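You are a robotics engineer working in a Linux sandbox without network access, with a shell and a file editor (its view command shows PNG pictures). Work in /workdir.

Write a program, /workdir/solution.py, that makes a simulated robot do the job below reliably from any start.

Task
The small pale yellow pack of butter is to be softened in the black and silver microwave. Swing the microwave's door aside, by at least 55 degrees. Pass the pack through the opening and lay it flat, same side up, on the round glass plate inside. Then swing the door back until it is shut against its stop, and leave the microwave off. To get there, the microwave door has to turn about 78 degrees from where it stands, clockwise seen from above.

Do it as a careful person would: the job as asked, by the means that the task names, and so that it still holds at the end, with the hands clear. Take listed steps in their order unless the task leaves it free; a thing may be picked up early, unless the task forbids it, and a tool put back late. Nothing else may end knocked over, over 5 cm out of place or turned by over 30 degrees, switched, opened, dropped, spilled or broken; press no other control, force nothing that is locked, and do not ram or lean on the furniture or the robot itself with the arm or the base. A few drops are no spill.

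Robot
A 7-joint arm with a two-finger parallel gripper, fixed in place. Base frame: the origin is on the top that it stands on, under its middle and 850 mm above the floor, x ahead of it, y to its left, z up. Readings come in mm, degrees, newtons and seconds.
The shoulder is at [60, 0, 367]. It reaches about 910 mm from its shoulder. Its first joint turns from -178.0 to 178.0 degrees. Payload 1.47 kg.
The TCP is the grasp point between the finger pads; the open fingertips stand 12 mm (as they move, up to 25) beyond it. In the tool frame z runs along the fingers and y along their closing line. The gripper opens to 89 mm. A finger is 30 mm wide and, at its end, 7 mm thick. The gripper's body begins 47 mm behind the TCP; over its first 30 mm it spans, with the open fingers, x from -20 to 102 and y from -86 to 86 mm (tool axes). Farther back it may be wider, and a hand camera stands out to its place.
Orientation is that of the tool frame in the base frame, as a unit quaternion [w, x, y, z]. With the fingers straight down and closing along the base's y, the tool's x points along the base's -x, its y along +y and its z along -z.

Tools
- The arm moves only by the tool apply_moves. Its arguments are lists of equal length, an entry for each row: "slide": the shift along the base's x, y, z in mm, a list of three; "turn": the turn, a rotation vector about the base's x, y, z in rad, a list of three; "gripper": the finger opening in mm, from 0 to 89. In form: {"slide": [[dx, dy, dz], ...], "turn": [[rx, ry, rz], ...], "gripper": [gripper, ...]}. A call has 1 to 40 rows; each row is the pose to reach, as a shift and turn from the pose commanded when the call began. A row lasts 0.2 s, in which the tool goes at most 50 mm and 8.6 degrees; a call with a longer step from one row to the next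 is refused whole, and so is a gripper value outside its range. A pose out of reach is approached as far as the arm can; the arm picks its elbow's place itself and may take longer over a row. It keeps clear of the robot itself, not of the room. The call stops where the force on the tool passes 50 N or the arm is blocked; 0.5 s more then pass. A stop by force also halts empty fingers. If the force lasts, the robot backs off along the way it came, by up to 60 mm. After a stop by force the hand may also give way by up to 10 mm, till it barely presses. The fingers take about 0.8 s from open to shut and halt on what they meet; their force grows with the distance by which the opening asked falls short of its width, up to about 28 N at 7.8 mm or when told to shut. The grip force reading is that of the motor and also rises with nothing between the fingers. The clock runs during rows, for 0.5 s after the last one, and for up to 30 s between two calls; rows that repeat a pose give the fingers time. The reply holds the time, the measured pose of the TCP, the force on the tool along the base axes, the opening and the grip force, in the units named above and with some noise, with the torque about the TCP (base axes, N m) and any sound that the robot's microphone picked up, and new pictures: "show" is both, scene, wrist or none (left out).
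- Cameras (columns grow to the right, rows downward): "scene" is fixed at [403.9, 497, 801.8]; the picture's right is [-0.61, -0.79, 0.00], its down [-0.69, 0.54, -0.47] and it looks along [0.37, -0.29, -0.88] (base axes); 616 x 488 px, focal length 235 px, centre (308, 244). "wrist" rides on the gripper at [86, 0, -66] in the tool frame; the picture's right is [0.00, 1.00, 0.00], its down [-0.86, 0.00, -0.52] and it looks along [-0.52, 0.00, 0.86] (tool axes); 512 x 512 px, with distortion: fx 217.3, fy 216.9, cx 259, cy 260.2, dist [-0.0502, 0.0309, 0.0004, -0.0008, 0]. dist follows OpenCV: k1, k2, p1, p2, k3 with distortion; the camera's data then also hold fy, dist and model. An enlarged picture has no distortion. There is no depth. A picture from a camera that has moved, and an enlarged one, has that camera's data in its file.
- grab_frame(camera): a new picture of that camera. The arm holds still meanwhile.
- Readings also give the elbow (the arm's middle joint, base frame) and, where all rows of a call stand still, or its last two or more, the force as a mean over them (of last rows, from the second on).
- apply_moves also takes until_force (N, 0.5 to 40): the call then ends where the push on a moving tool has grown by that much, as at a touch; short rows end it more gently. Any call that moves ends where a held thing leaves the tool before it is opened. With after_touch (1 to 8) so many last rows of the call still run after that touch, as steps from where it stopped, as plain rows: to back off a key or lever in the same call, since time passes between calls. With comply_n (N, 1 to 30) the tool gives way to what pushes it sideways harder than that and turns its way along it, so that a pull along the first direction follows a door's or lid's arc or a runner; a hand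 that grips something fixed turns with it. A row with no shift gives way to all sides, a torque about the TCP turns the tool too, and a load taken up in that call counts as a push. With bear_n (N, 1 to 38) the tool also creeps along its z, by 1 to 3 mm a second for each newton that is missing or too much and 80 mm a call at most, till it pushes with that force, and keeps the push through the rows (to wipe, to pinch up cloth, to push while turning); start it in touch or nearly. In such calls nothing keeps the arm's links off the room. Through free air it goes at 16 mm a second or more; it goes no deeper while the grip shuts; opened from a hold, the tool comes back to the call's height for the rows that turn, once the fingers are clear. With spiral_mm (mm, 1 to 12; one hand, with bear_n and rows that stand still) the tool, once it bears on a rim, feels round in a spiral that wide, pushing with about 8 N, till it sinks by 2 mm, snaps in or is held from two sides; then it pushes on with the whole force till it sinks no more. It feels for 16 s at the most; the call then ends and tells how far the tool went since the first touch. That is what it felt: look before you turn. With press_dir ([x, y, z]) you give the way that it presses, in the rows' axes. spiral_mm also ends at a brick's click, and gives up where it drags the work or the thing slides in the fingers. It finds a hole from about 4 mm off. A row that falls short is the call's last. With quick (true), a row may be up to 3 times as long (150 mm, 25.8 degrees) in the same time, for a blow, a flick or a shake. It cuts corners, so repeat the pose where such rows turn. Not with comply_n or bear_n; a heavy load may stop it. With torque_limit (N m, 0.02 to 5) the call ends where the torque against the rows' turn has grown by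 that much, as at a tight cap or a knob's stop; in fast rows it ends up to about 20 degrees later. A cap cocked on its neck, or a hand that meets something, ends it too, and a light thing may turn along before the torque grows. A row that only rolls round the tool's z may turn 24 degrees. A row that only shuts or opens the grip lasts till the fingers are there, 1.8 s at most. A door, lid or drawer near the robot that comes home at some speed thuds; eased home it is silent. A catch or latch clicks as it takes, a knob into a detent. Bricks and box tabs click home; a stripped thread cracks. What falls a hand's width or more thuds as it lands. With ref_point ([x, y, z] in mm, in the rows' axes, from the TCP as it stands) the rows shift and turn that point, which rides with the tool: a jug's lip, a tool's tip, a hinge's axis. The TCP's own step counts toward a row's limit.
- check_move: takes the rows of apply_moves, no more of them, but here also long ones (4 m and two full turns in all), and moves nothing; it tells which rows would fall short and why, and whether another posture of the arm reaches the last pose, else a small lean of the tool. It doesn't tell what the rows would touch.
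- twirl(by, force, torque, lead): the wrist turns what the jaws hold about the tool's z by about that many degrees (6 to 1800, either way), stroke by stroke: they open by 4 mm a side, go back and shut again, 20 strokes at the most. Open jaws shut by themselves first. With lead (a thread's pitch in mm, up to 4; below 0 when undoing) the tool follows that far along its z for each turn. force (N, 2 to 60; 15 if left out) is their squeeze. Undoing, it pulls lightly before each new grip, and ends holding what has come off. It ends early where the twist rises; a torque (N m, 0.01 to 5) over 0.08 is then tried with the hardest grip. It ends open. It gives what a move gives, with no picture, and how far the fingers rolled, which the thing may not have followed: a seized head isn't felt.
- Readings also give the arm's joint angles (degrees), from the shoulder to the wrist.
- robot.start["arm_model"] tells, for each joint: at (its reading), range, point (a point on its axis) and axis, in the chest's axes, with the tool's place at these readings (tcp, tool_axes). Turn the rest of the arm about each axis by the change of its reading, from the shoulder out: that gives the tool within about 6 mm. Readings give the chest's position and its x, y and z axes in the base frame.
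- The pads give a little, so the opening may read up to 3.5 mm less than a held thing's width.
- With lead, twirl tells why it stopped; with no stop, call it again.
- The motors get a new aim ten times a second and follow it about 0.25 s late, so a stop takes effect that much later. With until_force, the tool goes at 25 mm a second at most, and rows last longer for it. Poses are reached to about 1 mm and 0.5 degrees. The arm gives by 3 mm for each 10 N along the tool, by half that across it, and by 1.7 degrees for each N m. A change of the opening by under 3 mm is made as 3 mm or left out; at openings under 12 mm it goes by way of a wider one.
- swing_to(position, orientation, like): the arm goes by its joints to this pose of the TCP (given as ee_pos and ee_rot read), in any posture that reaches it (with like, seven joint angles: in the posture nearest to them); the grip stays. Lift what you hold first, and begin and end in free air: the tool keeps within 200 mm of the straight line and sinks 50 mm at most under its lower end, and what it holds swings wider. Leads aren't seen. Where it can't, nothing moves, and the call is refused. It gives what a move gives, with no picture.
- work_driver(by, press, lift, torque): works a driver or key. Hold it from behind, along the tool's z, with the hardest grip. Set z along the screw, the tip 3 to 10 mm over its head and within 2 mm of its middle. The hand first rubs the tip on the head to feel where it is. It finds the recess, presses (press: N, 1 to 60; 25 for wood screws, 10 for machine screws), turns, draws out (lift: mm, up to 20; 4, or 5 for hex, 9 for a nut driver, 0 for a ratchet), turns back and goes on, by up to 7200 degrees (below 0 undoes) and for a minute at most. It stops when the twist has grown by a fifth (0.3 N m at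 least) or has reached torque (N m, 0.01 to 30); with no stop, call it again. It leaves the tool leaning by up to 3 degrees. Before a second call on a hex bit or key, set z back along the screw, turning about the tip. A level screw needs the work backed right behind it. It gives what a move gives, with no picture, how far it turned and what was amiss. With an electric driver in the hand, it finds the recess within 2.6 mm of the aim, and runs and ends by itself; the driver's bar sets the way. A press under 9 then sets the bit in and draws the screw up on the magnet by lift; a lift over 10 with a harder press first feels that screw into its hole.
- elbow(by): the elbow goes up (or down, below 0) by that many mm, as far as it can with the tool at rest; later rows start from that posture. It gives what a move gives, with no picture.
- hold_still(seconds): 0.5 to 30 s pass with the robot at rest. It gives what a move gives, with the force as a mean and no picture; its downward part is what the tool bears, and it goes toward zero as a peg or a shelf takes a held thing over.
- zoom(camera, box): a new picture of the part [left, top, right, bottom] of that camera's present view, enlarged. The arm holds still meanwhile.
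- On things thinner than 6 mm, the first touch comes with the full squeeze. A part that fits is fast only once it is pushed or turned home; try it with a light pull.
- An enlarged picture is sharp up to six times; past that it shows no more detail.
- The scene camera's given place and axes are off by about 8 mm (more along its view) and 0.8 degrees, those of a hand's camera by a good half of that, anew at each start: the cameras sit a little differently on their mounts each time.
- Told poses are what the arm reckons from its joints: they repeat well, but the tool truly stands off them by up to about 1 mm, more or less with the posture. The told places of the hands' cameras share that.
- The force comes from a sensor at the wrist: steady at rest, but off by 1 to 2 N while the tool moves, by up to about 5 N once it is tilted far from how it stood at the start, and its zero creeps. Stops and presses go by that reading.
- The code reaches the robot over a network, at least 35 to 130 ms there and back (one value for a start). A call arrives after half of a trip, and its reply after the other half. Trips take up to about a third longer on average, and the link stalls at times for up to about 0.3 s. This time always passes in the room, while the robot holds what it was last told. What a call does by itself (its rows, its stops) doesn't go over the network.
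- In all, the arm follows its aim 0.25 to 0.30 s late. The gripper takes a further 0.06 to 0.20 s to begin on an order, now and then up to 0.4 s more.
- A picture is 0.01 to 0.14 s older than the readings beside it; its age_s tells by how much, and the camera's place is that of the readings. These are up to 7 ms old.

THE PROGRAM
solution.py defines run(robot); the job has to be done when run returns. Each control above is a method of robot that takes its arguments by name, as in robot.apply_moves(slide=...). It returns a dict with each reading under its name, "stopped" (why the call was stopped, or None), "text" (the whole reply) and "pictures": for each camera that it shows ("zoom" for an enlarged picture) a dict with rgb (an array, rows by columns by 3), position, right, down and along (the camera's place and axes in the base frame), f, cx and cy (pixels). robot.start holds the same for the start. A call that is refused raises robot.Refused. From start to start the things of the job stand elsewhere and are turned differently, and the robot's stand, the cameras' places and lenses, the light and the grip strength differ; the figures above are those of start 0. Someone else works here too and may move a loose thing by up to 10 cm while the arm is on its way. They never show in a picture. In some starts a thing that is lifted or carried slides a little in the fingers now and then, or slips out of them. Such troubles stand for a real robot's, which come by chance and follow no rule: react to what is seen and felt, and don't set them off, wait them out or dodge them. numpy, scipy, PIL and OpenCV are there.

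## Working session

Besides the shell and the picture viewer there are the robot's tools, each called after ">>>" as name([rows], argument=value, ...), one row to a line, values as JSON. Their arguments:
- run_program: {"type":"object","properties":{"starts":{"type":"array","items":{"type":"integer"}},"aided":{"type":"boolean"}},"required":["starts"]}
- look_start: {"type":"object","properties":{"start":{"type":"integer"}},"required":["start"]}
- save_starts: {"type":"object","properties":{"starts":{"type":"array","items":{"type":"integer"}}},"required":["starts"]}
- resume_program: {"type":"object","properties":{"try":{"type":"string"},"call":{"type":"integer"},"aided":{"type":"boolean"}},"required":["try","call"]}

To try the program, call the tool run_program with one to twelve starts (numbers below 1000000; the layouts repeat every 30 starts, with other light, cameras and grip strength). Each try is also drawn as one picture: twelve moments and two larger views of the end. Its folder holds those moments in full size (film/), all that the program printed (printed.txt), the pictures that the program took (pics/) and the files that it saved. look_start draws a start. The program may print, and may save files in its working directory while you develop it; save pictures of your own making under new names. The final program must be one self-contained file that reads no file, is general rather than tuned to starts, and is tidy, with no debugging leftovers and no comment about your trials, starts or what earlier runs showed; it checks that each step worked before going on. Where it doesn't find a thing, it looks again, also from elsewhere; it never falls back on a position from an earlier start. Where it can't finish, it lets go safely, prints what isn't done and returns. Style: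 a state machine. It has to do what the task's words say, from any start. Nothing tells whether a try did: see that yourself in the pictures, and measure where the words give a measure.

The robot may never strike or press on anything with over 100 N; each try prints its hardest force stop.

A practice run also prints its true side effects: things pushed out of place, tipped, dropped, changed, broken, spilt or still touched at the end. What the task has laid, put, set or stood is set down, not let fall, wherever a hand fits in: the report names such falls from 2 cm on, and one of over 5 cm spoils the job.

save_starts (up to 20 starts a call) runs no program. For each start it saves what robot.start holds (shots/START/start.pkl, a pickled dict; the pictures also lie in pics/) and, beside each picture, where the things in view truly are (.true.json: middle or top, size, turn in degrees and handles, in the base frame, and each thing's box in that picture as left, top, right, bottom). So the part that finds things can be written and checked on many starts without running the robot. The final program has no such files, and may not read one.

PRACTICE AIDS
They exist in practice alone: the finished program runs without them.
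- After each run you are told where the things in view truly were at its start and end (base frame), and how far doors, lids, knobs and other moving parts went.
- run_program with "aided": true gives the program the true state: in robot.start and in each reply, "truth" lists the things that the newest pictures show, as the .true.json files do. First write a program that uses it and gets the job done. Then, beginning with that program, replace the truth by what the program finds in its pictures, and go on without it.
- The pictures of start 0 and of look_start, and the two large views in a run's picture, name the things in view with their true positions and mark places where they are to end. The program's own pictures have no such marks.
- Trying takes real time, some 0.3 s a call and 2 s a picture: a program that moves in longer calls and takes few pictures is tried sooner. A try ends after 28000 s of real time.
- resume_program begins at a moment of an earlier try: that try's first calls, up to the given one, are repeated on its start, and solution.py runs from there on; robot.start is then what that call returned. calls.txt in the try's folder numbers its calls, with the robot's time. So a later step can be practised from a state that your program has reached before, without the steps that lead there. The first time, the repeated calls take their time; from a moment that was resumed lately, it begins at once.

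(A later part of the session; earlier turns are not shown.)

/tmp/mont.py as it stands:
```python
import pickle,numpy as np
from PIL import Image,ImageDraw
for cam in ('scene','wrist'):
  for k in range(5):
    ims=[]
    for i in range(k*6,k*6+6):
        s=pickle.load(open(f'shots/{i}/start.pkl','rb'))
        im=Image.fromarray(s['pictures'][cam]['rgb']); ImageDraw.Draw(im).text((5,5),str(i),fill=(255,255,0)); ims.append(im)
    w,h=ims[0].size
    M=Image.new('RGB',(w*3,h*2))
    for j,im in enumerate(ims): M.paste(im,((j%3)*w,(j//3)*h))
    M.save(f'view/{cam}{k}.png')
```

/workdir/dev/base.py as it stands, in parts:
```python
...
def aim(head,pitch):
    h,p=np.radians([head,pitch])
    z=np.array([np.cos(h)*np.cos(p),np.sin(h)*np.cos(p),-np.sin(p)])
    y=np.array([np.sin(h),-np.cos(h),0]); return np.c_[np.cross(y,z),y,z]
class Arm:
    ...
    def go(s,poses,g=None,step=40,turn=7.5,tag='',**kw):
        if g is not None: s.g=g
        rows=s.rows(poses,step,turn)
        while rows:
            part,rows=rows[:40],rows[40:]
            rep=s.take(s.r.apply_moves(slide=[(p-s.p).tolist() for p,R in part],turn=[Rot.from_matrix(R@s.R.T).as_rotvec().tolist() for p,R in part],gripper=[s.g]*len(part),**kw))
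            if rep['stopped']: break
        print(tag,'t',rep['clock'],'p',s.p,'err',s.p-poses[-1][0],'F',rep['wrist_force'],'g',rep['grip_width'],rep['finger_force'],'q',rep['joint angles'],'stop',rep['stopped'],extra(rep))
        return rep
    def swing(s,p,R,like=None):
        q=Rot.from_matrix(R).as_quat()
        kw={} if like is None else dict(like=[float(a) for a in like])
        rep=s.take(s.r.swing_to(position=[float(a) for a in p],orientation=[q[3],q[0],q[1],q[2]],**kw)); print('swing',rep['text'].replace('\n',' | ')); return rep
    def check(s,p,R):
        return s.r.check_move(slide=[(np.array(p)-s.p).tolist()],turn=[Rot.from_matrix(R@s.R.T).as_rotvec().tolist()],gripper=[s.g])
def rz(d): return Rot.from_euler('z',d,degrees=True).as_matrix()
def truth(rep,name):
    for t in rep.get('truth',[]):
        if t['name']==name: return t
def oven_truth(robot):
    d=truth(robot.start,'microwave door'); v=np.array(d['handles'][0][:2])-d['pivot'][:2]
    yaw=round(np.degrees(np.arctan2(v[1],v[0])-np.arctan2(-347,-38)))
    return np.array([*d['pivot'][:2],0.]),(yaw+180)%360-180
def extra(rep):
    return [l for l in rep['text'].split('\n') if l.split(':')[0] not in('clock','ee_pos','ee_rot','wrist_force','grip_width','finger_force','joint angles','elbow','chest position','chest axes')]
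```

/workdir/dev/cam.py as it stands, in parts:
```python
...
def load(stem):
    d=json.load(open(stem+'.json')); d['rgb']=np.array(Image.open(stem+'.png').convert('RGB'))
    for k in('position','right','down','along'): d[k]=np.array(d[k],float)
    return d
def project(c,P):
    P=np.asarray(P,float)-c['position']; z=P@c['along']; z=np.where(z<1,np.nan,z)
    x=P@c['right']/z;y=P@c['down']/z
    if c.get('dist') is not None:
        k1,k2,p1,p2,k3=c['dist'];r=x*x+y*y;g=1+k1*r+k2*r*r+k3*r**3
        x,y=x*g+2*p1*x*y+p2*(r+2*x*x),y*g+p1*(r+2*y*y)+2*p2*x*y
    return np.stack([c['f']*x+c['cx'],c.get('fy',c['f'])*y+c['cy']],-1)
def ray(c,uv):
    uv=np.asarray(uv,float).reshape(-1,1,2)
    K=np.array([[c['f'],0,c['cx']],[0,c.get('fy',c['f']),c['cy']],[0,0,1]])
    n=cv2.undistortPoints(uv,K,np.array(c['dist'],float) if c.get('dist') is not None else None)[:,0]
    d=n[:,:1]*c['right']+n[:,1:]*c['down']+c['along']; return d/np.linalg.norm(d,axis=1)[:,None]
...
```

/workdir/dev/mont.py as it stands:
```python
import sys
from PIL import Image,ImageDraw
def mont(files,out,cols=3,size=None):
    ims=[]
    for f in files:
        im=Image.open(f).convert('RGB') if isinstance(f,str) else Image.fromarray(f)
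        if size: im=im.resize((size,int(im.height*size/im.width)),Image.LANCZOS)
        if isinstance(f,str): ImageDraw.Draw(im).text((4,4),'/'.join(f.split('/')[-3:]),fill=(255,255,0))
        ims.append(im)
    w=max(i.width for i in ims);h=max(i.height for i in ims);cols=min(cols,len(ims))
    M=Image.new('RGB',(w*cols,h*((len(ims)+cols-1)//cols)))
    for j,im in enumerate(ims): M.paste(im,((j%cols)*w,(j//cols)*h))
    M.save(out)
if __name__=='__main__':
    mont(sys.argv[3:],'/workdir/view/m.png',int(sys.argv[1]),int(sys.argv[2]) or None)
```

View /workdir/view/m.png

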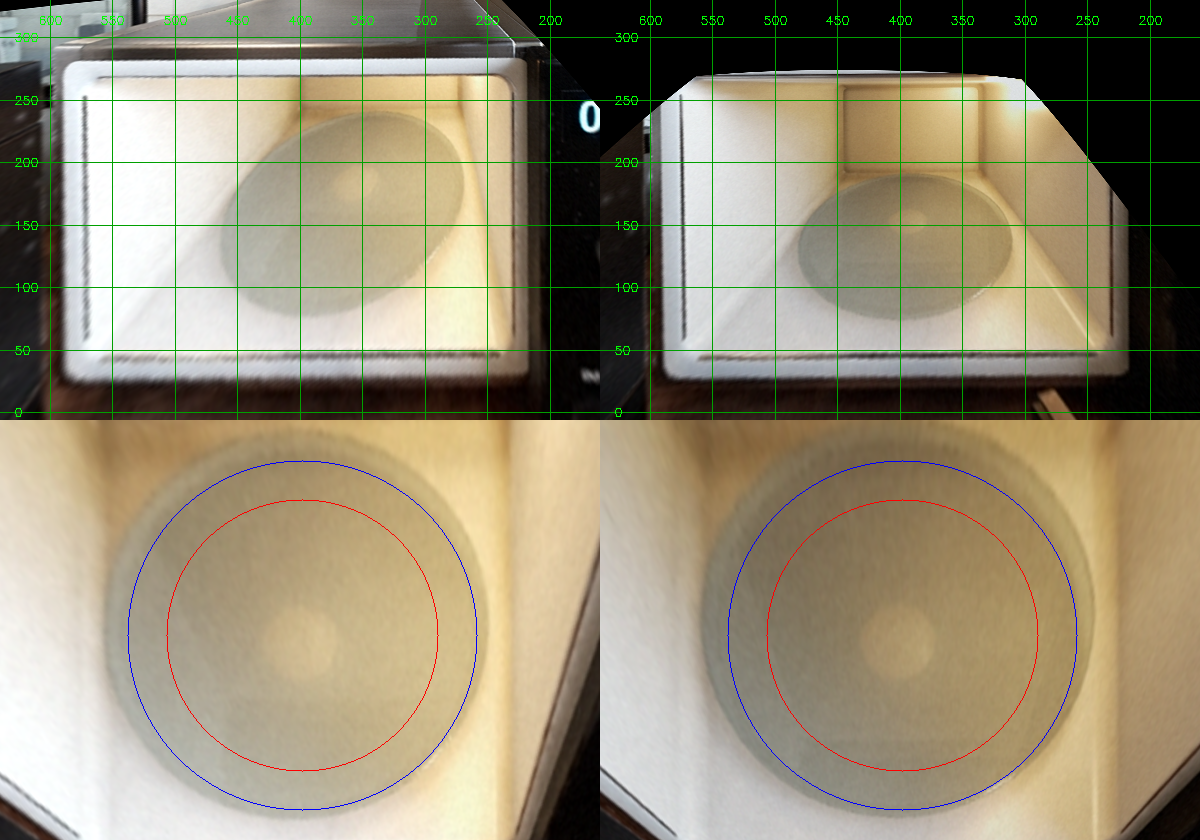

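```bash
cd /workdir; python3 - <<'E'
s=open('dev/base.py').read()
s=s.replace("'chest position','chest axes')]","'chest position','chest axes','torque','mean force') and not l.startswith('joints allow')]")
s=s.replace("print(tag,'t',rep['clock'],'p',s.p,'err'","print(tag,rep['clock'],s.p,'err'").replace("'q',rep['joint angles']","'q',np.round(rep['joint angles']).astype(int)")
s=s.replace("print('swing',rep['text'].replace('\\n',' | '))","print('swing',rep['clock'],s.p,rep['joint angles'])")
open('dev/base.py','w').write(s)
E
cat dev/base.py > solution.py; cat >> solution.py <<'E'
def run(robot):
    a=Arm(robot)
    H,yaw=oven_truth(robot)
    W=lambda x,y,z:H+rz(yaw)@np.array([x-654,y-593,z],float)
    L=lambda p:rz(-yaw)@(np.array(p)-H)+[654,593,0]
    az=lambda p:np.degrees(np.arctan2(p[1],p[0]-60))
    def hp(th,back=0,up=0): return H+rz(yaw-th)@np.array([-38-back,-347,227+up]),aim(yaw-th,70)
    def butter(tag):
        b=truth(robot.grab_frame(camera='scene'),'butter pack') or truth(robot.grab_frame(camera='wrist'),'butter pack')
        print(tag,'BUTTER',b and (L(b['centre']),b['yaw']-yaw,b['tilt'])); return b
    p,R=hp(0,150,160)
    a.go([((a.p[0],a.p[1],400),a.R)])
    a.swing(p,R,like=[yaw+30,0,0,110,0,50,30])
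    a.go([hp(0,60,30)],g=45)
    a.go([hp(0)],step=10,until_force=8)
    a.go([hp(0)],g=0,comply_n=3)
    a.go([hp(t) for t in np.arange(1,79)[::2]],tag='open')
    a.go([(a.p,a.R)],g=45)
    a.go([hp(77,0,95)])
    a.go([(W(430,330,400),aim(yaw+10,80)),(W(420,60,300),aim(yaw+10,80))],g=89)
    b=butter('before')
    if L(b['centre'])[1]<-60 and L(b['centre'])[0]<400:
        R=aim(yaw-90,40); c=L(b['centre']); tip=W(c[0],-55,40); p=tip-21*R[:,2]+16*R[:,0]
        a.go([(p-120*R[:,2]+[0,0,60],R),(p-60*R[:,2]+[0,0,12],R)],g=45,show='both')
        a.go([(p+[0,0,12],R)],step=10,until_force=5,show='both')
        a.go([(p-[0,0,8],R)],step=2,until_force=5,show='both')
        a.go([(a.p+rz(yaw)@[0,90,0],R)],step=6,bear_n=7,press_dir=[0,0,-1],tag='drag',show='both')
        a.go([(a.p+[0,0,100],R),(W(420,60,300),aim(yaw+10,80))],g=89)
        b=butter('dragged')
    h=(b['yaw']-yaw+30)%180-30+yaw; c=np.array(b['centre']);c[2]=28
    R=aim(h,90)
    a.go([(c+[0,0,120],R)],show='wrist'); b=butter('above'); c=np.array(b['centre']);c[2]=28
    a.go([(c+[0,0,120],R),(c+[0,0,40],R)])
    a.go([(c,R)],step=10,until_force=8)
    a.go([(c,R)],g=57,show='wrist')
    a.go([(c+[0,0,10],R),(W(520,30,38),R),(W(520,30,38),aim(yaw+90,90)),(W(560,90,38),aim(yaw+90,90)),(W(560,300,38),aim(yaw+90,90))],step=25,show='wrist')
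    S=W(580,350,38);h=az(S);R=aim(h,90)
    a.go([(S,R)],step=25)
    a.go([(S-[0,0,20],R)],step=2,until_force=4,tag='set')
    a.go([(a.p,R)],g=89,show='both'); b=butter('staged')
    u=np.array([np.cos(np.radians(h)),np.sin(np.radians(h)),0]); G=S-22*u;G[2]=31
    a.go([(G-40*u+[0,0,50],aim(h,60))],show='wrist')
    a.go([(G-40*u+[0,0,50],aim(h,33))],show='wrist')
    R=aim(h,33)
    a.go([(G,R)],step=10,until_force=8)
    a.go([(G,R)],g=57,show='both')
    P=W(848,398,52+31+15);v=P-[60,0,0];v[2]=0;d=np.linalg.norm(v);v/=d
    T=np.array([60,0,0])+v*min(d-22,845);T[2]=P[2];R2=aim(az(T),33);print('T',L(T))
    a.go([(G+[0,0,67],R),(W(600,L(T)[1],T[2]),R2)],step=20,show='wrist')
    a.go([(T,R2)],step=15,show='both',tag='in')
    a.go([(T-[0,0,25],R2)],step=2,until_force=4,tag='lay')
    a.go([(a.p,a.R)],g=89,show='both')
    a.go([(T-60*v+[0,0,10],R2),(W(570,L(T)[1]-20,130),R2)],step=15,show='wrist')
    b=butter('laid')
    a.go([(W(480,300,200),aim(az(W(480,300,200)),50)),(W(430,300,380),aim(az(W(430,300,200)),80))],g=45)
    a.go([hp(77,0,95)])
    a.go([hp(77,0,30)])
    a.go([hp(77)],step=10,until_force=8)
    a.go([hp(77)],g=0,comply_n=3)
    a.go([hp(t) for t in np.arange(75,3,-2)],tag='close')
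    a.go([hp(-1.5)],step=2,until_force=20,tag='home')
    a.go([(a.p,a.R)],g=45)
    a.go([hp(0,100,60)],show='wrist')
E
```

```text
(no output)
```

>>> run_program(starts=[21], aided=true)

```text
start 21: the program ran to its end; ended at 92 s after 45 calls; force stops 10, the hardest at 59 N; side effects: butter pack on the floor; grill was pushed out of place; picture: runs/006_start21/film.png
truly, at the start (base frame, mm): microwave door middle [795.0, -221.0, 151.0], turned to 0.0 degrees (shut 0.0, open 100.0); butter pack middle [248.0, -342.0, 20.0], turned 133.0 degrees; microwave time dial middle [604.0, -376.0, 157.0], turned to -0.0 degrees (shut 0.0, open 330.0); microwave start button middle [595.0, -398.0, 49.0], slid to -0.0 (shut 0.0, open 2.0); sandwich press plate middle [97.0, -426.0, 93.0], turned to -0.0 degrees (shut 0.0, open 100.0); microwave stop button middle [626.0, -367.0, 49.0], slid to -0.0 (shut 0.0, open 2.0)
truly, at the end (base frame, mm): microwave door middle [795.0, -221.0, 151.0], turned to 0.0 degrees (shut 0.0, open 100.0); butter pack middle [565.0, -192.0, -830.0], turned 131.0 degrees; microwave time dial middle [604.0, -376.0, 157.0], turned to 0.0 degrees (shut 0.0, open 330.0); microwave stop button middle [626.0, -367.0, 49.0], slid to -0.0 (shut 0.0, open 2.0); microwave start button middle [596.0, -399.0, 49.0], slid to 1.8 (shut 0.0, open 2.0); sandwich press plate middle [404.0, -384.0, 93.0], turned to -0.0 degrees (shut 0.0, open 100.0); sandwich press middle [389.0, -401.0, 34.0], turned 138.0 degrees; microwave turntable middle [916.0, -354.0, 49.0], turned to 0.0 degrees (shut 0.0, open 90.0)
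truly, parts that move: microwave door turns from 0 (shut) to 100 (open) degrees: 0 at the start, 0 to 76.9 on the way, 0 at the end; microwave time dial turns from 0 (shut) to 330 (open) degrees: -0 at the start, -0 to -0 on the way, 0 at the end; microwave start button slides from 0 (shut) to 2 (open) mm: -0 at the start, -0 to 1.8 on the way, 1.8 at the end; sandwich press plate turns from 0 (shut) to 100 (open) degrees: -0 at the start, -0 to 0.2 on the way, -0 at the end; microwave stop button slides from 0 (shut) to 2 (open) mm: -0 at the start, -0 to -0 on the way, -0 at the end; microwave turntable turns from 0 (shut) to 90 (open) degrees: 0 at the start, 0 to 0 on the way, 0 at the end; odds unit top drawer slides from 0 (shut) to 410 (open) mm: 0 at the start, 0 to 0 on the way, 0 at the end; rice cooker heat dial turns from 210 (shut) to 0 (open) degrees: 210 at the start, 210 to 210 on the way, 210 at the end
far along as the tool got"]
 64.9 [ 665.7 -299.3   99. ] err [ 1.6  4.6 -1.4] F [4.1, 6.0, -2.5] g 88.0 0.1 q [-39  53  21 108  25 -29 -40] stop None ['stops so far: 9, the hardest at 59 N']
 66.2 [ 686.9 -297.7   99.4] err [   3.4 -104.   -30.6] F [0.6, 2.9, 1.3] g 88.8 0.1 q [-37  56  21 104  26 -32 -38] stop stopped in row 4: the force on the tool passed its limit at 50 N (the readings are from after the stop); the commanded pose is now the measured one ['stops so far: 10, the hardest at 59 N', 'stopped in row 4: the force on the tool passed its limit at 50 N (the readings are from after the stop); the commanded pose is now the measured one']
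laid BUTTER (array([ 485. ,  264.2, -830. ]), 176.0, 0)
 69.2 [ 550.9 -128.5  379.3] err [-0.5 -0.7 -0.7] F [-0.2, -0.2, 0.1] g 45.2 0.0 q [ 27  -2 -41 113  -1  59   0] stop None ['stops so far: 10, the hardest at 59 N']
 72.8 [643.  137.9 322.1] err [0.1 0.8 0.1] F [0.0, -0.2, -0.1] g 45.2 0.1 q [ 34  47 -31  54   7  97 131] stop None ['stops so far: 10, the hardest at 59 N']
 73.8 [643.5 136.7 256.8] err [ 0.6 -0.4 -0.2] F [0.3, -0.2, 0.6] g 45.2 0.1 q [ 36  46 -31  66   7  86 132] stop None ['stops so far: 10, the hardest at 59 N']
 75.6 [642.2 137.5 226.3] err [-0.7  0.4 -0.7] F [-0.1, 0.0, 0.2] g 45.2 0.0 q [ 36  48 -30  69   8  82 132] stop None ['stops so far: 10, the hardest at 59 N']
 76.9 [642.6 138.  227.1] err [-0.3  0.9  0.1] F [-2.6, 1.9, 0.6] g 12.0 28.2 q [ 37  48 -30  68   8  83 133] stop None ['stops so far: 10, the hardest at 59 N']
close 84.7 [ 627.7 -273.3  227. ] err [ 0.9 -0.4  0. ] F [1.3, 1.4, 0.3] g 12.0 28.1 q [ -3  28 -23 106   4  30  25] stop None ['stops so far: 10, the hardest at 59 N']
home 88.3 [ 643.8 -295.5  226.9] err [-6.8  9.  -0.1] F [18.3, -12.0, -2.3] g 12.0 28.3 q [ -8  31 -20 101   5  30  18] stop stopped in row 16: the force on the tool changed by as much as was asked; the commanded pose now lies on the row's line, as far along as the tool got ['heard: click', 'stops so far: 10, the hardest at 59 N', "stopped in row 16: the force on the tool changed by as much as was asked; the commanded pose now lies on the row's line, as far along as the tool got"]
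 90.5 [ 644.3 -296.1  226.9] err [ 0.5 -0.6  0. ] F [0.0, 0.1, 0.1] g 44.8 0.0 q [ -8  31 -20 101   5  30  18] stop None ['stops so far: 10, the hardest at 59 N']
 91.7 [ 568.5 -219.5  288. ] err [-5.6  7.3  1. ] F [0.2, -0.2, 0.0] g 44.8 0.1 q [  4   8 -26 121  -8  34  29] stop None ['stops so far: 10, the hardest at 59 N']
```

```bash
cd /workdir/runs/006_start21; cut -c1-200 printed.txt | head -24; cat calls.txt | sed -n 1,20p | tr '\n' ';'
```

```text
 1.0 [ 364.5 -252.4  400. ] err [-0.4  0.6  0. ] F [0.1, -0.2, 0.2] g 88.8 0.0 q [-46 -16   5 122   2  75 139] stop None []
swing 3.8 [ 538.9 -191.2  386.9] [-26.0, -6.0, 7.0, 119.8, -10.6, 48.4, 31.7]
 5.4 [ 601.9 -255.2  256.6] err [-0.4 -0.1 -0.4] F [-0.4, -0.1, -0.3] g 45.2 0.0 q [-27  18   4 113 -16  32  34] stop None []
 8.6 [ 644.9 -298.   227.1] err [ 0.1 -0.5  0.1] F [0.1, 0.1, 0.0] g 45.2 0.1 q [-29  30   3  99 -15  32  30] stop None []
 9.9 [ 644.7 -296.5  227.4] err [-0.1  1.   0.4] F [0.2, 0.3, 0.0] g 12.0 27.8 q [-28  30   3 100 -15  32  31] stop None []
open 18.3 [642.3 137.5 227.1] err [-0.6  0.4  0.1] F [-2.5, 1.6, 0.4] g 12.0 27.7 q [ 19  45  -1  68 -12  84 143] stop None []
 19.5 [643.1 137.1 227.3] err [ 0.8 -0.4  0.2] F [0.0, -0.1, 0.2] g 44.8 0.0 q [ 19  44  -1  68 -13  83 143] stop None []
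 20.8 [643.2 136.6 321.6] err [ 0.3 -0.5 -0.4] F [-0.5, 0.1, 0.1] g 44.8 0.1 q [ 19  43  -2  55 -11  97 140] stop None []
 25.4 [ 373.7 -290.   299.7] err [-0.9  0.4 -0.3] F [-0.1, 0.1, 0.0] g 88.5 0.0 q [-19 -14 -23 138  -6  45  -4] stop None []
before BUTTER (array([366.9, -66. ,  20. ]), 178.0, 0)
 29.6 [ 292.8 -297.8  116.5] err [ 0.4 -0.2  0.2] F [0.2, 0.0, 0.2] g 44.8 0.1 q [-38  23   9 136 -62  62 157] stop None []
 32.3 [ 271.3 -319.2   87.8] err [11.4 10.9 10. ] F [1.8, 0.8, -4.6] g 44.8 0.2 q [-40  26   5 136 -68  56 160] stop stopped in row 6: the force on the tool changed by as much as was asked; the comman
 34.1 [ 270.2 -321.    82.3] err [10.3  9.1 24.5] F [0.4, 0.3, -2.8] g 44.8 0.0 q [-40  28   5 136 -69  56 160] stop stopped in row 6: the force on the tool changed by as much as was asked; the comman
drag 37.7 [ 334.4 -256.9   47.3] err [  0.6   0.5 -35. ] F [0.2, 0.1, 0.0] g 44.8 0.1 q [-31  38  10 127 -61  62 166] stop None []
 41.9 [ 374.7 -290.   300.5] err [0.1 0.4 0.5] F [0.0, -0.3, -0.3] g 88.8 0.0 q [-24 -14 -19 138  -4  45  -5] stop None []
dragged BUTTER (array([366.9, -66. ,  20. ]), 178.0, 0)
 43.7 [ 247.4 -342.6  148.6] err [-0.6 -0.6  0.6] F [0.0, -0.2, 0.4] g 88.8 0.0 q [-32   6 -29 145   5  30 -18] stop None []
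above BUTTER (array([366.9, -66. ,  20. ]), 178.0, 0)
 45.1 [ 250.4 -342.1   90.5] err [ 2.4 -0.1 22.5] F [0.1, 0.3, 0.5] g 88.8 0.0 q [-37  17 -21 145  17  20 -26] stop stopped in row 3: the force on the tool passed its limit at 50 N (the readings are f
 46.2 [ 251.5 -341.2   88.8] err [ 3.5  0.8 60.8] F [0.8, 2.7, 2.5] g 88.8 0.1 q [-37  17 -21 145  17  19 -26] stop stopped in row 2: the force on the tool changed by as much as was asked; the command
 47.1 [ 252.6 -341.8   85.8] err [ 4.6  0.2 57.8] F [-0.5, 0.5, -0.5] g 68.8 0.1 q [-37  18 -20 145  18  18 -26] stop stopped in row 2: the force on the tool passed its limit at 50 N (the readings are
 48.0 [ 255.8 -343.3   85.5] err [-387.5 -123.6   47.5] F [-0.3, -0.1, -0.2] g 65.2 0.1 q [-36  18 -21 146  18  16 -25] stop stopped in row 2: the force on the tool passed its limit at 50 N (the readi
 49.7 [ 337.3 -315.9   75.6] err [-355.5 -117.4   37.6] F [8.4, 4.6, 2.4] g 60.5 0.0 q [-27  23 -18 139  16  19 -16] stop stopped in row 6: the force on the tool passed its limit at 50 N (the readings
set 50.7 [ 337.3 -316.4   74.9] err [-355.5 -117.9   56.9] F [0.6, 0.8, 2.2] g 57.2 0.4 q [-27  23 -19 139  16  19 -16] stop stopped in row 2: the force on the tool changed by as much as was asked; th
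1 1.0 s apply_moves;2 3.8 s swing_to;3 5.4 s apply_moves;4 8.6 s apply_moves;5 9.9 s apply_moves;6 18.3 s apply_moves;7 19.5 s apply_moves;8 20.8 s apply_moves;9 25.4 s apply_moves;10 25.4 s grab_frame;11 29.6 s apply_moves;12 32.3 s apply_moves;13 34.1 s apply_moves;14 37.7 s apply_moves;15 41.9 s apply_moves;16 41.9 s grab_frame;17 43.7 s apply_moves;18 43.8 s grab_frame;19 45.1 s apply_moves;20 46.2 s apply_moves;
```

View /workdir/runs/006_start21/film.png

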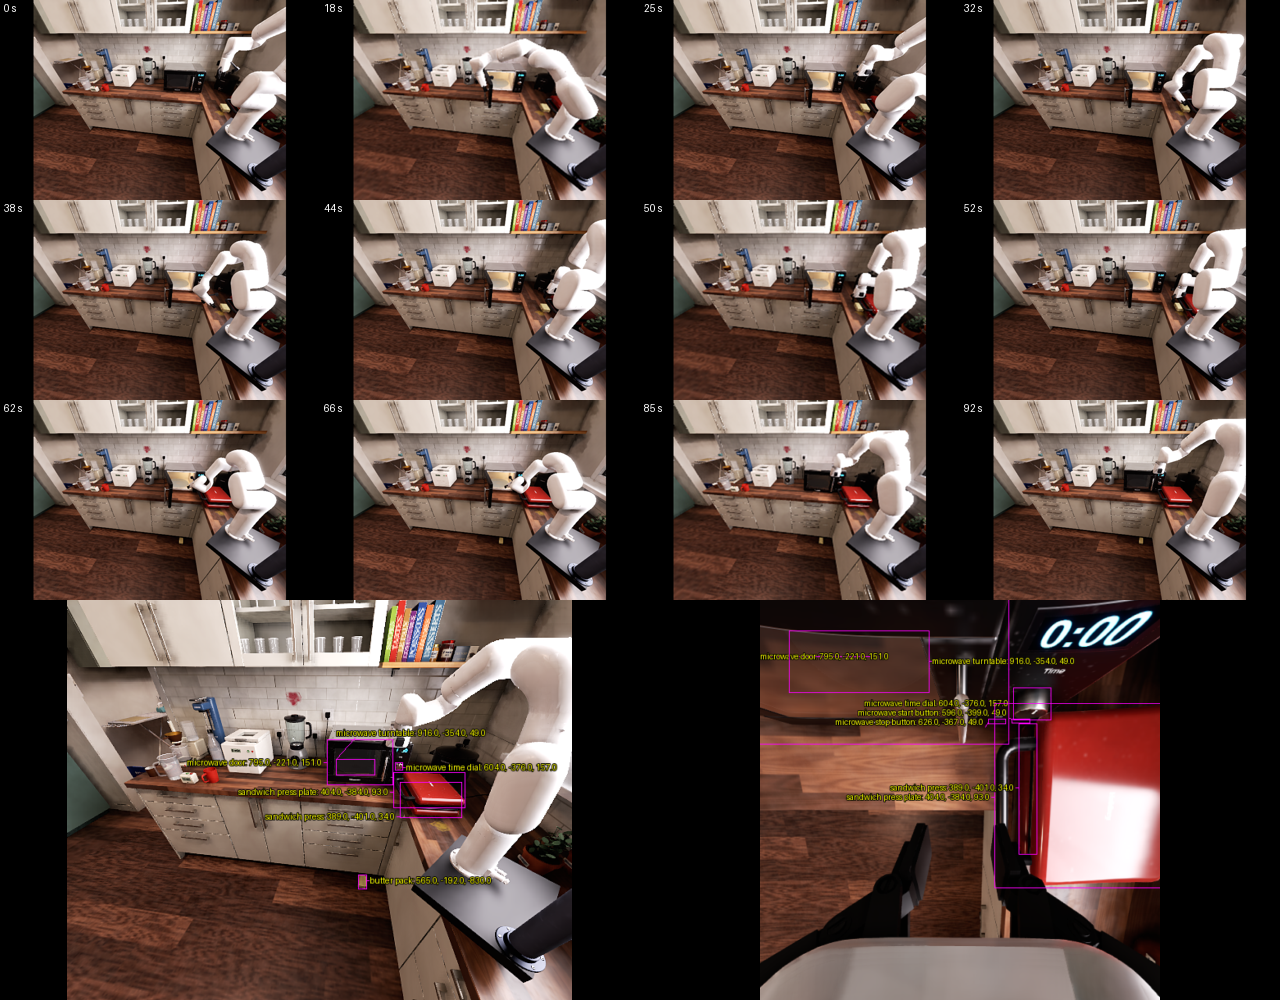

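```bash
cd /workdir; cat dev/base.py > solution.py; cat >> solution.py <<'E'
import pickle,builtins
def run(robot):
    global print
    print=lambda *a,**k:None
    a=Arm(robot)
    H,yaw=oven_truth(robot)
    W=lambda x,y,z:H+rz(yaw)@np.array([x-654,y-593,z],float)
    az=lambda p:np.degrees(np.arctan2(p[1],p[0]-60))
    flip=np.diag([-1.,-1,1]); out={'H':H,'yaw':yaw,'views':{},'start':robot.start['pictures']}
    def shot(n):
        r=robot.grab_frame(camera='wrist'); out['views'][n]=dict(r['pictures']['wrist'],p=a.p,R=a.R,truth=r['truth'],q=a.rep['joint angles'])
    def go(*x,**k):
        r=a.go(*x,**k); assert not r['stopped'],r['stopped']
    go([((a.p[0],a.p[1],420),a.R)])
    z=az(W(654,300,0))+np.random.default_rng(int(abs(a.p[0])*10)).uniform(-25,25)
    p=np.array([60,0,420])+rz(z)@[400,0,0]
    a.swing(p,aim(z-20,75)@flip,like=[z,0,0,120,0,50,-160]); shot('search')
    go([(W(470,300,380),aim(yaw,75)@flip)]); shot('in')
    p=W(480,270,380); a.swing(p,aim(yaw+10,62),like=[az(p),0,0,120,0,50,20]); shot('out')
    b=np.array(truth(robot.start,'butter pack')['centre']); out['b']=truth(robot.start,'butter pack')
    h=az(b); r=np.hypot(b[0]-60,b[1]); rc=np.clip(r,420,470)
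    R=aim(h,77+np.degrees(np.arctan2(rc-r,340)))
    for k,(u,v) in enumerate([(40,70),(-40,70),(-40,-40),(40,-40)]):
        c=np.array([60,0,360])+rz(h)@[rc+u,v,0]
        go([(c-R@[86,0,-66],R)]); shot('b%d'%k)
    pickle.dump(out,open('data.pkl','wb'))
    builtins.print([np.round(v['q']).astype(int).tolist() for v in out['views'].values()][3])
E
```

```text
(no output)
```

>>> run_program(starts=[21,6,4,23], aided=true)

```text
start 21: the program ran to its end; ended at 21 s after 15 calls; force stops 0; side effects: none; picture: runs/007_start21/film.png
truly, at the start (base frame, mm): microwave door middle [795.0, -221.0, 151.0], turned to 0.0 degrees (shut 0.0, open 100.0); butter pack middle [248.0, -342.0, 20.0], turned 133.0 degrees; microwave time dial middle [604.0, -376.0, 157.0], turned to -0.0 degrees (shut 0.0, open 330.0); microwave start button middle [595.0, -398.0, 49.0], slid to -0.0 (shut 0.0, open 2.0); sandwich press plate middle [97.0, -426.0, 93.0], turned to -0.0 degrees (shut 0.0, open 100.0); microwave stop button middle [626.0, -367.0, 49.0], slid to -0.0 (shut 0.0, open 2.0)
truly, at the end (base frame, mm): microwave door middle [795.0, -221.0, 151.0], turned to 0.0 degrees (shut 0.0, open 100.0); butter pack middle [248.0, -342.0, 20.0], turned 133.0 degrees; sandwich press plate middle [97.0, -426.0, 93.0], turned to -0.0 degrees (shut 0.0, open 100.0); sandwich press switch middle [100.0, -268.0, 28.0], turned to -7.0 degrees (shut -7.0, open 7.0); sandwich press middle [81.0, -443.0, 34.0], turned 135.0 degrees; sage pot middle [-85.0, -283.0, 98.0], turned 135.0 degrees; microwave time dial middle [604.0, -376.0, 157.0], turned to -0.0 degrees (shut 0.0, open 330.0); sandwich press cord middle [53.0, -665.0, 32.0];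 mint pot middle [-195.0, -399.0, 98.0], turned 135.0 degrees
truly, parts that move: microwave door turns from 0 (shut) to 100 (open) degrees: 0 at the start, 0 to 0 on the way, 0 at the end; microwave time dial turns from 0 (shut) to 330 (open) degrees: -0 at the start, -0 to -0 on the way, -0 at the end; microwave start button slides from 0 (shut) to 2 (open) mm: -0 at the start, -0 to -0 on the way, -0 at the end; sandwich press plate turns from 0 (shut) to 100 (open) degrees: -0 at the start, -0 to -0 on the way, -0 at the end; microwave stop button slides from 0 (shut) to 2 (open) mm: -0 at the start, -0 to -0 on the way, -0 at the end; rice cooker heat dial turns from 210 (shut) to 0 (open) degrees: 210 at the start, 210 to 210 on the way, 210 at the end; sandwich press switch turns from -7 (shut) to 7 (open) degrees: -7 at the start, -7 to -7 on the way, -7 at the end
[-26, -19, -24, 144, -12, 46, 20]

start 6: the program ran to its end; ended at 20 s after 15 calls; force stops 0; side effects: none; picture: runs/007_start6/film.png
truly, at the start (base frame, mm): microwave door middle [668.0, 406.0, 151.0], turned to 0.0 degrees (shut 0.0, open 100.0); butter pack middle [384.0, -46.0, 20.0], turned 45.0 degrees; sandwich press plate middle [320.0, -233.0, 93.0], turned to -0.0 degrees (shut 0.0, open 100.0); sandwich press middle [320.0, -256.0, 34.0], turned -180.0 degrees; sandwich press switch middle [210.0, -119.0, 28.0], turned to -7.0 degrees (shut -7.0, open 7.0); microwave time dial middle [643.0, 162.0, 157.0], turned to -0.0 degrees (shut 0.0, open 330.0); rice cooker heat dial middle [737.0, -137.0, 52.0], turned to 210.0 degrees (shut 210.0, open 0.0); sandwich press plug middle [520.0, -480.0, 170.0], turned -180.0 degrees; microwave start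 button middle [652.0, 140.0, 49.0], slid to -0.0 (shut 0.0, open 2.0); sandwich press cord middle [458.0, -433.0, 32.0]; rice cooker lid middle [829.0, -229.0, 215.0], turned -135.0 degrees; sage pot middle [90.0, -260.0, 98.0], turned -180.0 degrees; microwave stop button middle [652.0, 184.0, 49.0], slid to -0.0 (shut 0.0, open 2.0)
truly, at the end (base frame, mm): microwave door middle [668.0, 406.0, 151.0], turned to 0.0 degrees (shut 0.0, open 100.0); butter pack middle [384.0, -46.0, 20.0], turned 45.0 degrees; sandwich press plate middle [320.0, -233.0, 93.0], turned to -0.0 degrees (shut 0.0, open 100.0); sandwich press middle [320.0, -256.0, 34.0], turned -180.0 degrees; sandwich press switch middle [210.0, -119.0, 28.0], turned to -7.0 degrees (shut -7.0, open 7.0); microwave time dial middle [643.0, 162.0, 157.0], turned to -0.0 degrees (shut 0.0, open 330.0); rice cooker heat dial middle [737.0, -137.0, 52.0], turned to 210.0 degrees (shut 210.0, open 0.0); microwave start button middle [652.0, 140.0, 49.0], slid to -0.0 (shut 0.0, open 2.0); sage pot middle [90.0, -260.0, 98.0], turned -180.0 degrees; microwave stop button middle [652.0, 184.0, 49.0], slid to -0.0 (shut 0.0, open 2.0); sandwich press cord middle [458.0, -433.0, 32.0]; rice cooker lid middle [829.0, -229.0, 215.0], turned -135.0 degrees
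truly, parts that move: microwave door turns from 0 (shut) to 100 (open) degrees: 0 at the start, 0 to 0 on the way, 0 at the end; sandwich press plate turns from 0 (shut) to 100 (open) degrees: -0 at the start, -0 to -0 on the way, -0 at the end; sandwich press switch turns from -7 (shut) to 7 (open) degrees: -7 at the start, -7 to -7 on the way, -7 at the end; microwave time dial turns from 0 (shut) to 330 (open) degrees: -0 at the start, -0 to -0 on the way, -0 at the end; rice cooker heat dial turns from 210 (shut) to 0 (open) degrees: 210 at the start, 210 to 210 on the way, 210 at the end; microwave start button slides from 0 (shut) to 2 (open) mm: -0 at the start, -0 to -0 on the way, -0 at the end; microwave stop button slides from 0 (shut) to 2 (open) mm: -0 at the start, -0 to -0 on the way, -0 at the end
[14, -14, -11, 136, -2, 60, 12]

start 4: the program ran to its end; ended at 21 s after 15 calls; force stops 0; side effects: none; picture: runs/007_start4/film.png
truly, at the start (base frame, mm): microwave door middle [406.0, -668.0, 151.0], turned to 0.0 degrees (shut 0.0, open 100.0); butter pack middle [57.0, -286.0, 20.0], turned 33.0 degrees
truly, at the end (base frame, mm): microwave door middle [406.0, -668.0, 151.0], turned to 0.0 degrees (shut 0.0, open 100.0); butter pack middle [57.0, -286.0, 20.0], turned 33.0 degrees; sandwich press plate middle [-233.0, -320.0, 93.0], turned to -0.0 degrees (shut 0.0, open 100.0); sandwich press switch middle [-119.0, -210.0, 28.0], turned to -7.0 degrees (shut -7.0, open 7.0); microwave time dial middle [162.0, -643.0, 157.0], turned to -0.0 degrees (shut 0.0, open 330.0); sandwich press middle [-256.0, -320.0, 34.0], turned 90.0 degrees; microwave start button middle [140.0, -652.0, 49.0], slid to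 -0.0 (shut 0.0, open 2.0); microwave stop button middle [184.0, -652.0, 49.0], slid to -0.0 (shut 0.0, open 2.0); sage pot middle [-260.0, -90.0, 98.0], turned 90.0 degrees
truly, parts that move: microwave door turns from 0 (shut) to 100 (open) degrees: 0 at the start, 0 to 0 on the way, 0 at the end; microwave time dial turns from 0 (shut) to 330 (open) degrees: -0 at the start, -0 to -0 on the way, -0 at the end; microwave stop button slides from 0 (shut) to 2 (open) mm: -0 at the start, -0 to -0 on the way, -0 at the end; microwave start button slides from 0 (shut) to 2 (open) mm: -0 at the start, -0 to -0 on the way, -0 at the end; sandwich press switch turns from -7 (shut) to 7 (open) degrees: -7 at the start, -7 to -7 on the way, -7 at the end; sandwich press plate turns from 0 (shut) to 100 (open) degrees: -0 at the start, -0 to -0 on the way, -0 at the end
[-65, -12, -15, 131, -2, 68, 12]

start 23: the program ran to its end; ended at 18 s after 15 calls; force stops 0; side effects: none; picture: runs/007_start23/film.png
truly, at the start (base frame, mm): microwave door middle [668.0, 406.0, 151.0], turned to 0.0 degrees (shut 0.0, open 100.0); butter pack middle [358.0, -16.0, 20.0], turned -41.0 degrees; microwave time dial middle [643.0, 162.0, 157.0], turned to -0.0 degrees (shut 0.0, open 330.0); microwave start button middle [652.0, 140.0, 49.0], slid to -0.0 (shut 0.0, open 2.0); rice cooker heat dial middle [737.0, -137.0, 52.0], turned to 210.0 degrees (shut 210.0, open 0.0); microwave stop button middle [652.0, 184.0, 49.0], slid to -0.0 (shut 0.0, open 2.0); sandwich press plate middle [320.0, -233.0, 93.0], turned to -0.0 degrees (shut 0.0, open 100.0); rice cooker lid middle [829.0, -229.0, 215.0], turned -135.0 degrees; sandwich press middle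 [320.0, -256.0, 34.0], turned -180.0 degrees; sandwich press switch middle [210.0, -119.0, 28.0], turned to -7.0 degrees (shut -7.0, open 7.0); rice cooker middle [829.0, -229.0, 95.0], turned -135.0 degrees
truly, at the end (base frame, mm): microwave door middle [668.0, 406.0, 151.0], turned to 0.0 degrees (shut 0.0, open 100.0); butter pack middle [358.0, -16.0, 20.0], turned -41.0 degrees; sandwich press plate middle [320.0, -233.0, 93.0], turned to -0.0 degrees (shut 0.0, open 100.0); microwave time dial middle [643.0, 162.0, 157.0], turned to -0.0 degrees (shut 0.0, open 330.0); sandwich press middle [320.0, -256.0, 34.0], turned -180.0 degrees; sandwich press switch middle [210.0, -119.0, 28.0], turned to -7.0 degrees (shut -7.0, open 7.0); rice cooker heat dial middle [737.0, -137.0, 52.0], turned to 210.0 degrees (shut 210.0, open 0.0); sage pot middle [90.0, -260.0, 98.0], turned -180.0 degrees
truly, parts that move: microwave door turns from 0 (shut) to 100 (open) degrees: 0 at the start, 0 to 0 on the way, 0 at the end; microwave time dial turns from 0 (shut) to 330 (open) degrees: -0 at the start, -0 to -0 on the way, -0 at the end; microwave start button slides from 0 (shut) to 2 (open) mm: -0 at the start, -0 to -0 on the way, -0 at the end; rice cooker heat dial turns from 210 (shut) to 0 (open) degrees: 210 at the start, 210 to 210 on the way, 210 at the end; microwave stop button slides from 0 (shut) to 2 (open) mm: -0 at the start, -0 to -0 on the way, -0 at the end; sandwich press plate turns from 0 (shut) to 100 (open) degrees: -0 at the start, -0 to -0 on the way, -0 at the end; sandwich press switch turns from -7 (shut) to 7 (open) degrees: -7 at the start, -7 to -7 on the way, -7 at the end
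[17, -12, -9, 132, -1, 66, 11]
```

```bash
cd /workdir; ls runs/007_start21; cat > /tmp/a.py <<'E'
import sys,pickle;sys.path.insert(0,'/workdir/dev')
from mont import mont
ims=[]
for s in (21,4):
    d=pickle.load(open(f'runs/007_start{s}/data.pkl','rb'))
    ims+=[d['views'][k]['rgb'] for k in('search','in','out','b1')]
mont(ims,'view/m.png',4,440)
E
python3 /tmp/a.py
```

```text
calls.txt
data.pkl
film
film.png
pics
printed.txt
solution.py
```

View /workdir/view/m.png

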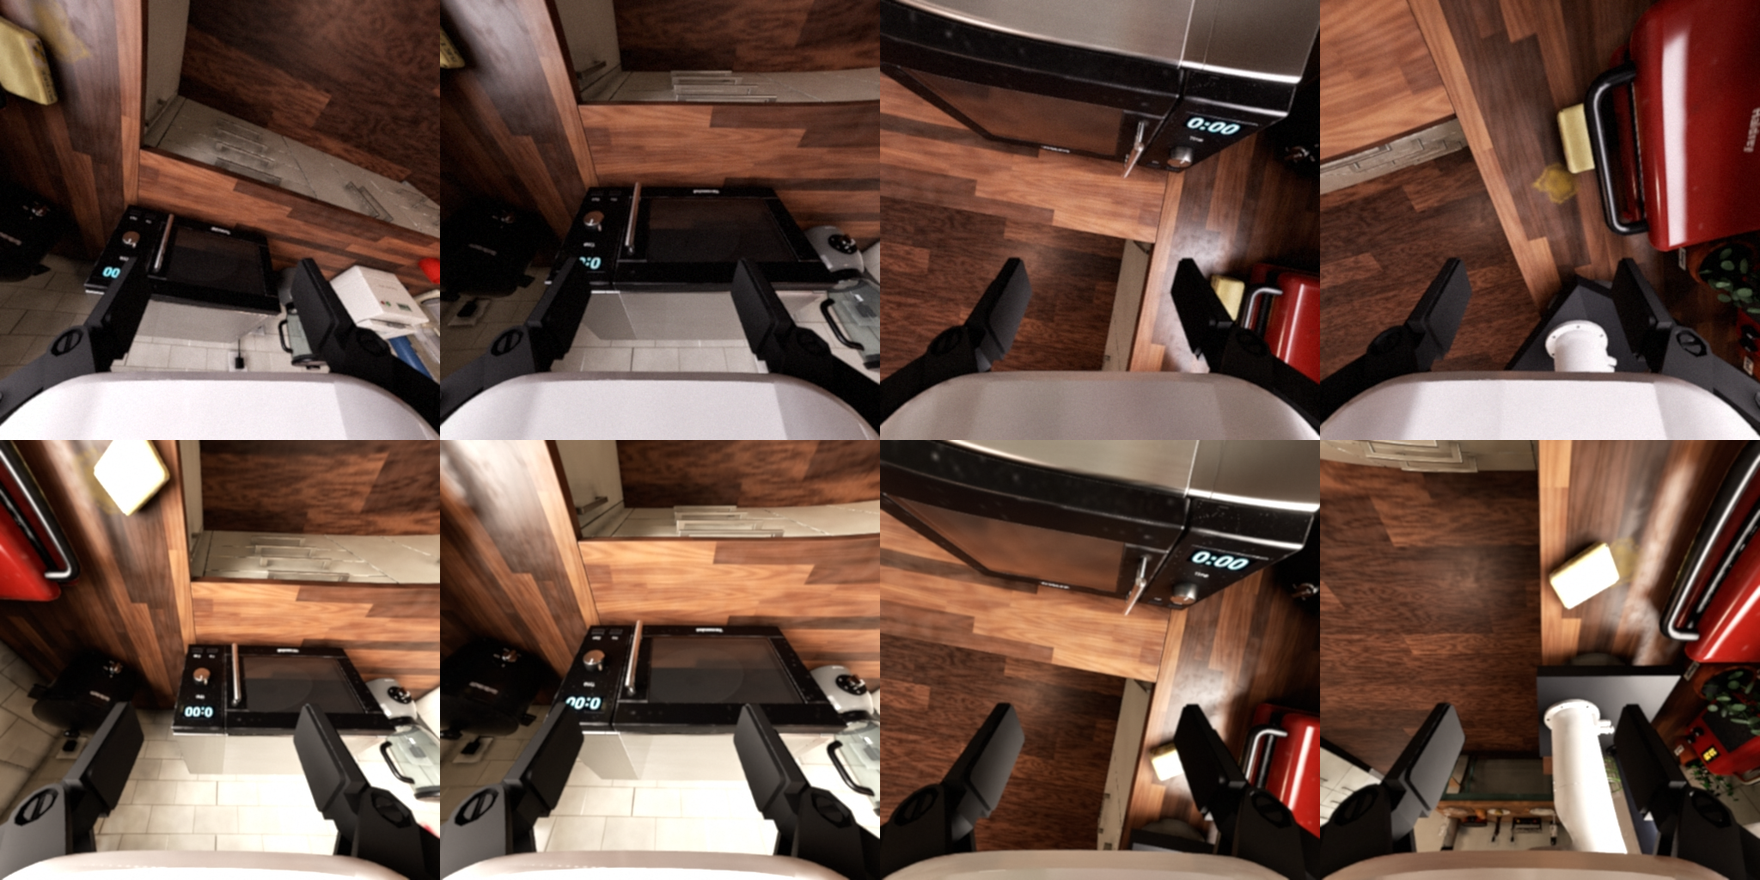

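```bash
cd /workdir; cat > dev/stereo.py <<'E'
import sys,pickle,time;sys.path.insert(0,'/workdir/dev')
from cam import *;from mont import mont
from scipy.spatial.transform import Rotation as Rot
def rz(d): return Rot.from_euler('z',d,degrees=True).as_matrix()
def hand_mask():
    m=np.full((512,512),255,'u1')
    for poly in ([(0,395),(70,385),(135,295),(172,305),(175,365),(115,470),(0,512)],[(512,395),(440,380),(372,295),(335,300),(330,365),(385,470),(512,512)],[(0,425),(512,425),(512,512),(0,512)]):
        cv2.fillPoly(m,[np.array(poly)],0)
    return m
def sweep(views,ref=0):
    r=views[ref]; m=hand_mask()
    G=[np.log(cv2.GaussianBlur(v['rgb'].astype('f4'),(0,0),.8)+25) for v in views]
    G=[g-cv2.GaussianBlur(g,(0,0),3) for g in G]
    uv=np.stack(np.meshgrid(np.arange(512),np.arange(512)),-1).reshape(-1,2)
    D=ray(r,uv).reshape(512,512,3)
    D8=cv2.resize(D,(64,64),interpolation=cv2.INTER_AREA)
    box=lambda x:cv2.blur(x.sum(-1),(7,7))
    a=G[ref];aa=box(a*a)
    hs=np.r_[-900,-600,-400,-300,-200,-150,-110,-80,-60,-45,-30,-20,np.arange(-12,220,4.)]
    S=[]
    for h in hs:
        t=(h-r['position'][2])/np.minimum(D8[...,2:],-.05); P=r['position']+D8*t
        sc=[]
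        for k,v in enumerate(views):
            if k==ref: continue
            mp=cv2.resize(np.nan_to_num(project(v,P),nan=-99).astype('f4'),(512,512),interpolation=cv2.INTER_LINEAR)
            b=cv2.remap(G[k],mp,None,cv2.INTER_LINEAR); ok=cv2.remap(m,mp,None,cv2.INTER_NEAREST)>0
            s=box(a*b)/np.sqrt((aa+1.5e-3)*(box(b*b)+1.5e-3)); sc.append(np.where(ok,s,np.nan))
        sc=np.array(sc); n=np.isfinite(sc).sum(0)
        S.append(np.where(n>=2,np.nansum(sc,0)/np.maximum(n,1),0))
    S=np.array(S);k=S.argmax(0);best=S.max(0);h=hs[k]
    low=S[hs<=8].max(0)
    good=(best>.7)&(best>low+.15)&(m>0)&(h>15)&(h<hs[-1])
    good[:6]=good[:,:6]=good[:,-6:]=False
    P=r['position']+D*((h-r['position'][2])/np.minimum(D[...,2],-.05))[...,None]
    return P,good,h,best
if __name__=='__main__':
    ims=[]
    for f in sys.argv[1:]:
        d=pickle.load(open(f+'/data.pkl','rb'));V=[d['views']['b%d'%k] for k in range(4)]
        t=time.time();pts=[]
        for ref in (0,2):
            P,good,h,best=sweep(V,ref);pts.append(P[good])
        P=(np.vstack(pts)-d['H'])@rz(d['yaw'])+[654,593,0];print(time.time()-t,len(P))
        im=np.zeros((440,520,3),'u1')
        for y in range(-300,200,50): cv2.line(im,(0,150-y),(520,150-y),(40,40,40))
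        for x in range(150,700,50): cv2.line(im,(x-150,0),(x-150,440),(40,40,40))
        P=P[np.argsort(P[:,2])];u=(P[:,0]-150).astype(int);v=(150-P[:,1]).astype(int);ok=(u>=0)&(u<520)&(v>=0)&(v<440)
        im[v[ok],u[ok]]=cv2.applyColorMap(np.clip(P[ok,2]*1.6,0,255).astype('u1')[:,None],cv2.COLORMAP_TURBO)[:,0,::-1]
        ims.append(im)
        q=P[(P[:,0]>260)&(P[:,0]<330)&(P[:,1]>-110)&(P[:,1]<-40)&(P[:,2]>55)];print('handle',np.percentile(q[:,1:],[1,10,50,90,99],axis=0).round().T)
    mont(ims,'/workdir/view/m.png',3 if len(ims)>4 else 2)
E
python3 dev/stereo.py runs/007_start{21,6,4,23}
```

```text
5.2108423709869385 27806
handle [[-86. -83. -71. -56. -53.]
 [ 80.  84.  88.  92.  96.]]
5.251986265182495 34023
handle [[-85. -80. -68. -58. -52.]
 [ 76.  76.  96. 100. 100.]]
5.512187480926514 45069
handle [[-110.  -81.  -72.  -60.  -44.]
 [  88.   92.   96.  164.  192.]]
5.506251573562622 30145
handle [[-87. -80. -68. -58. -53.]
 [ 84.  84.  88.  96. 128.]]
```

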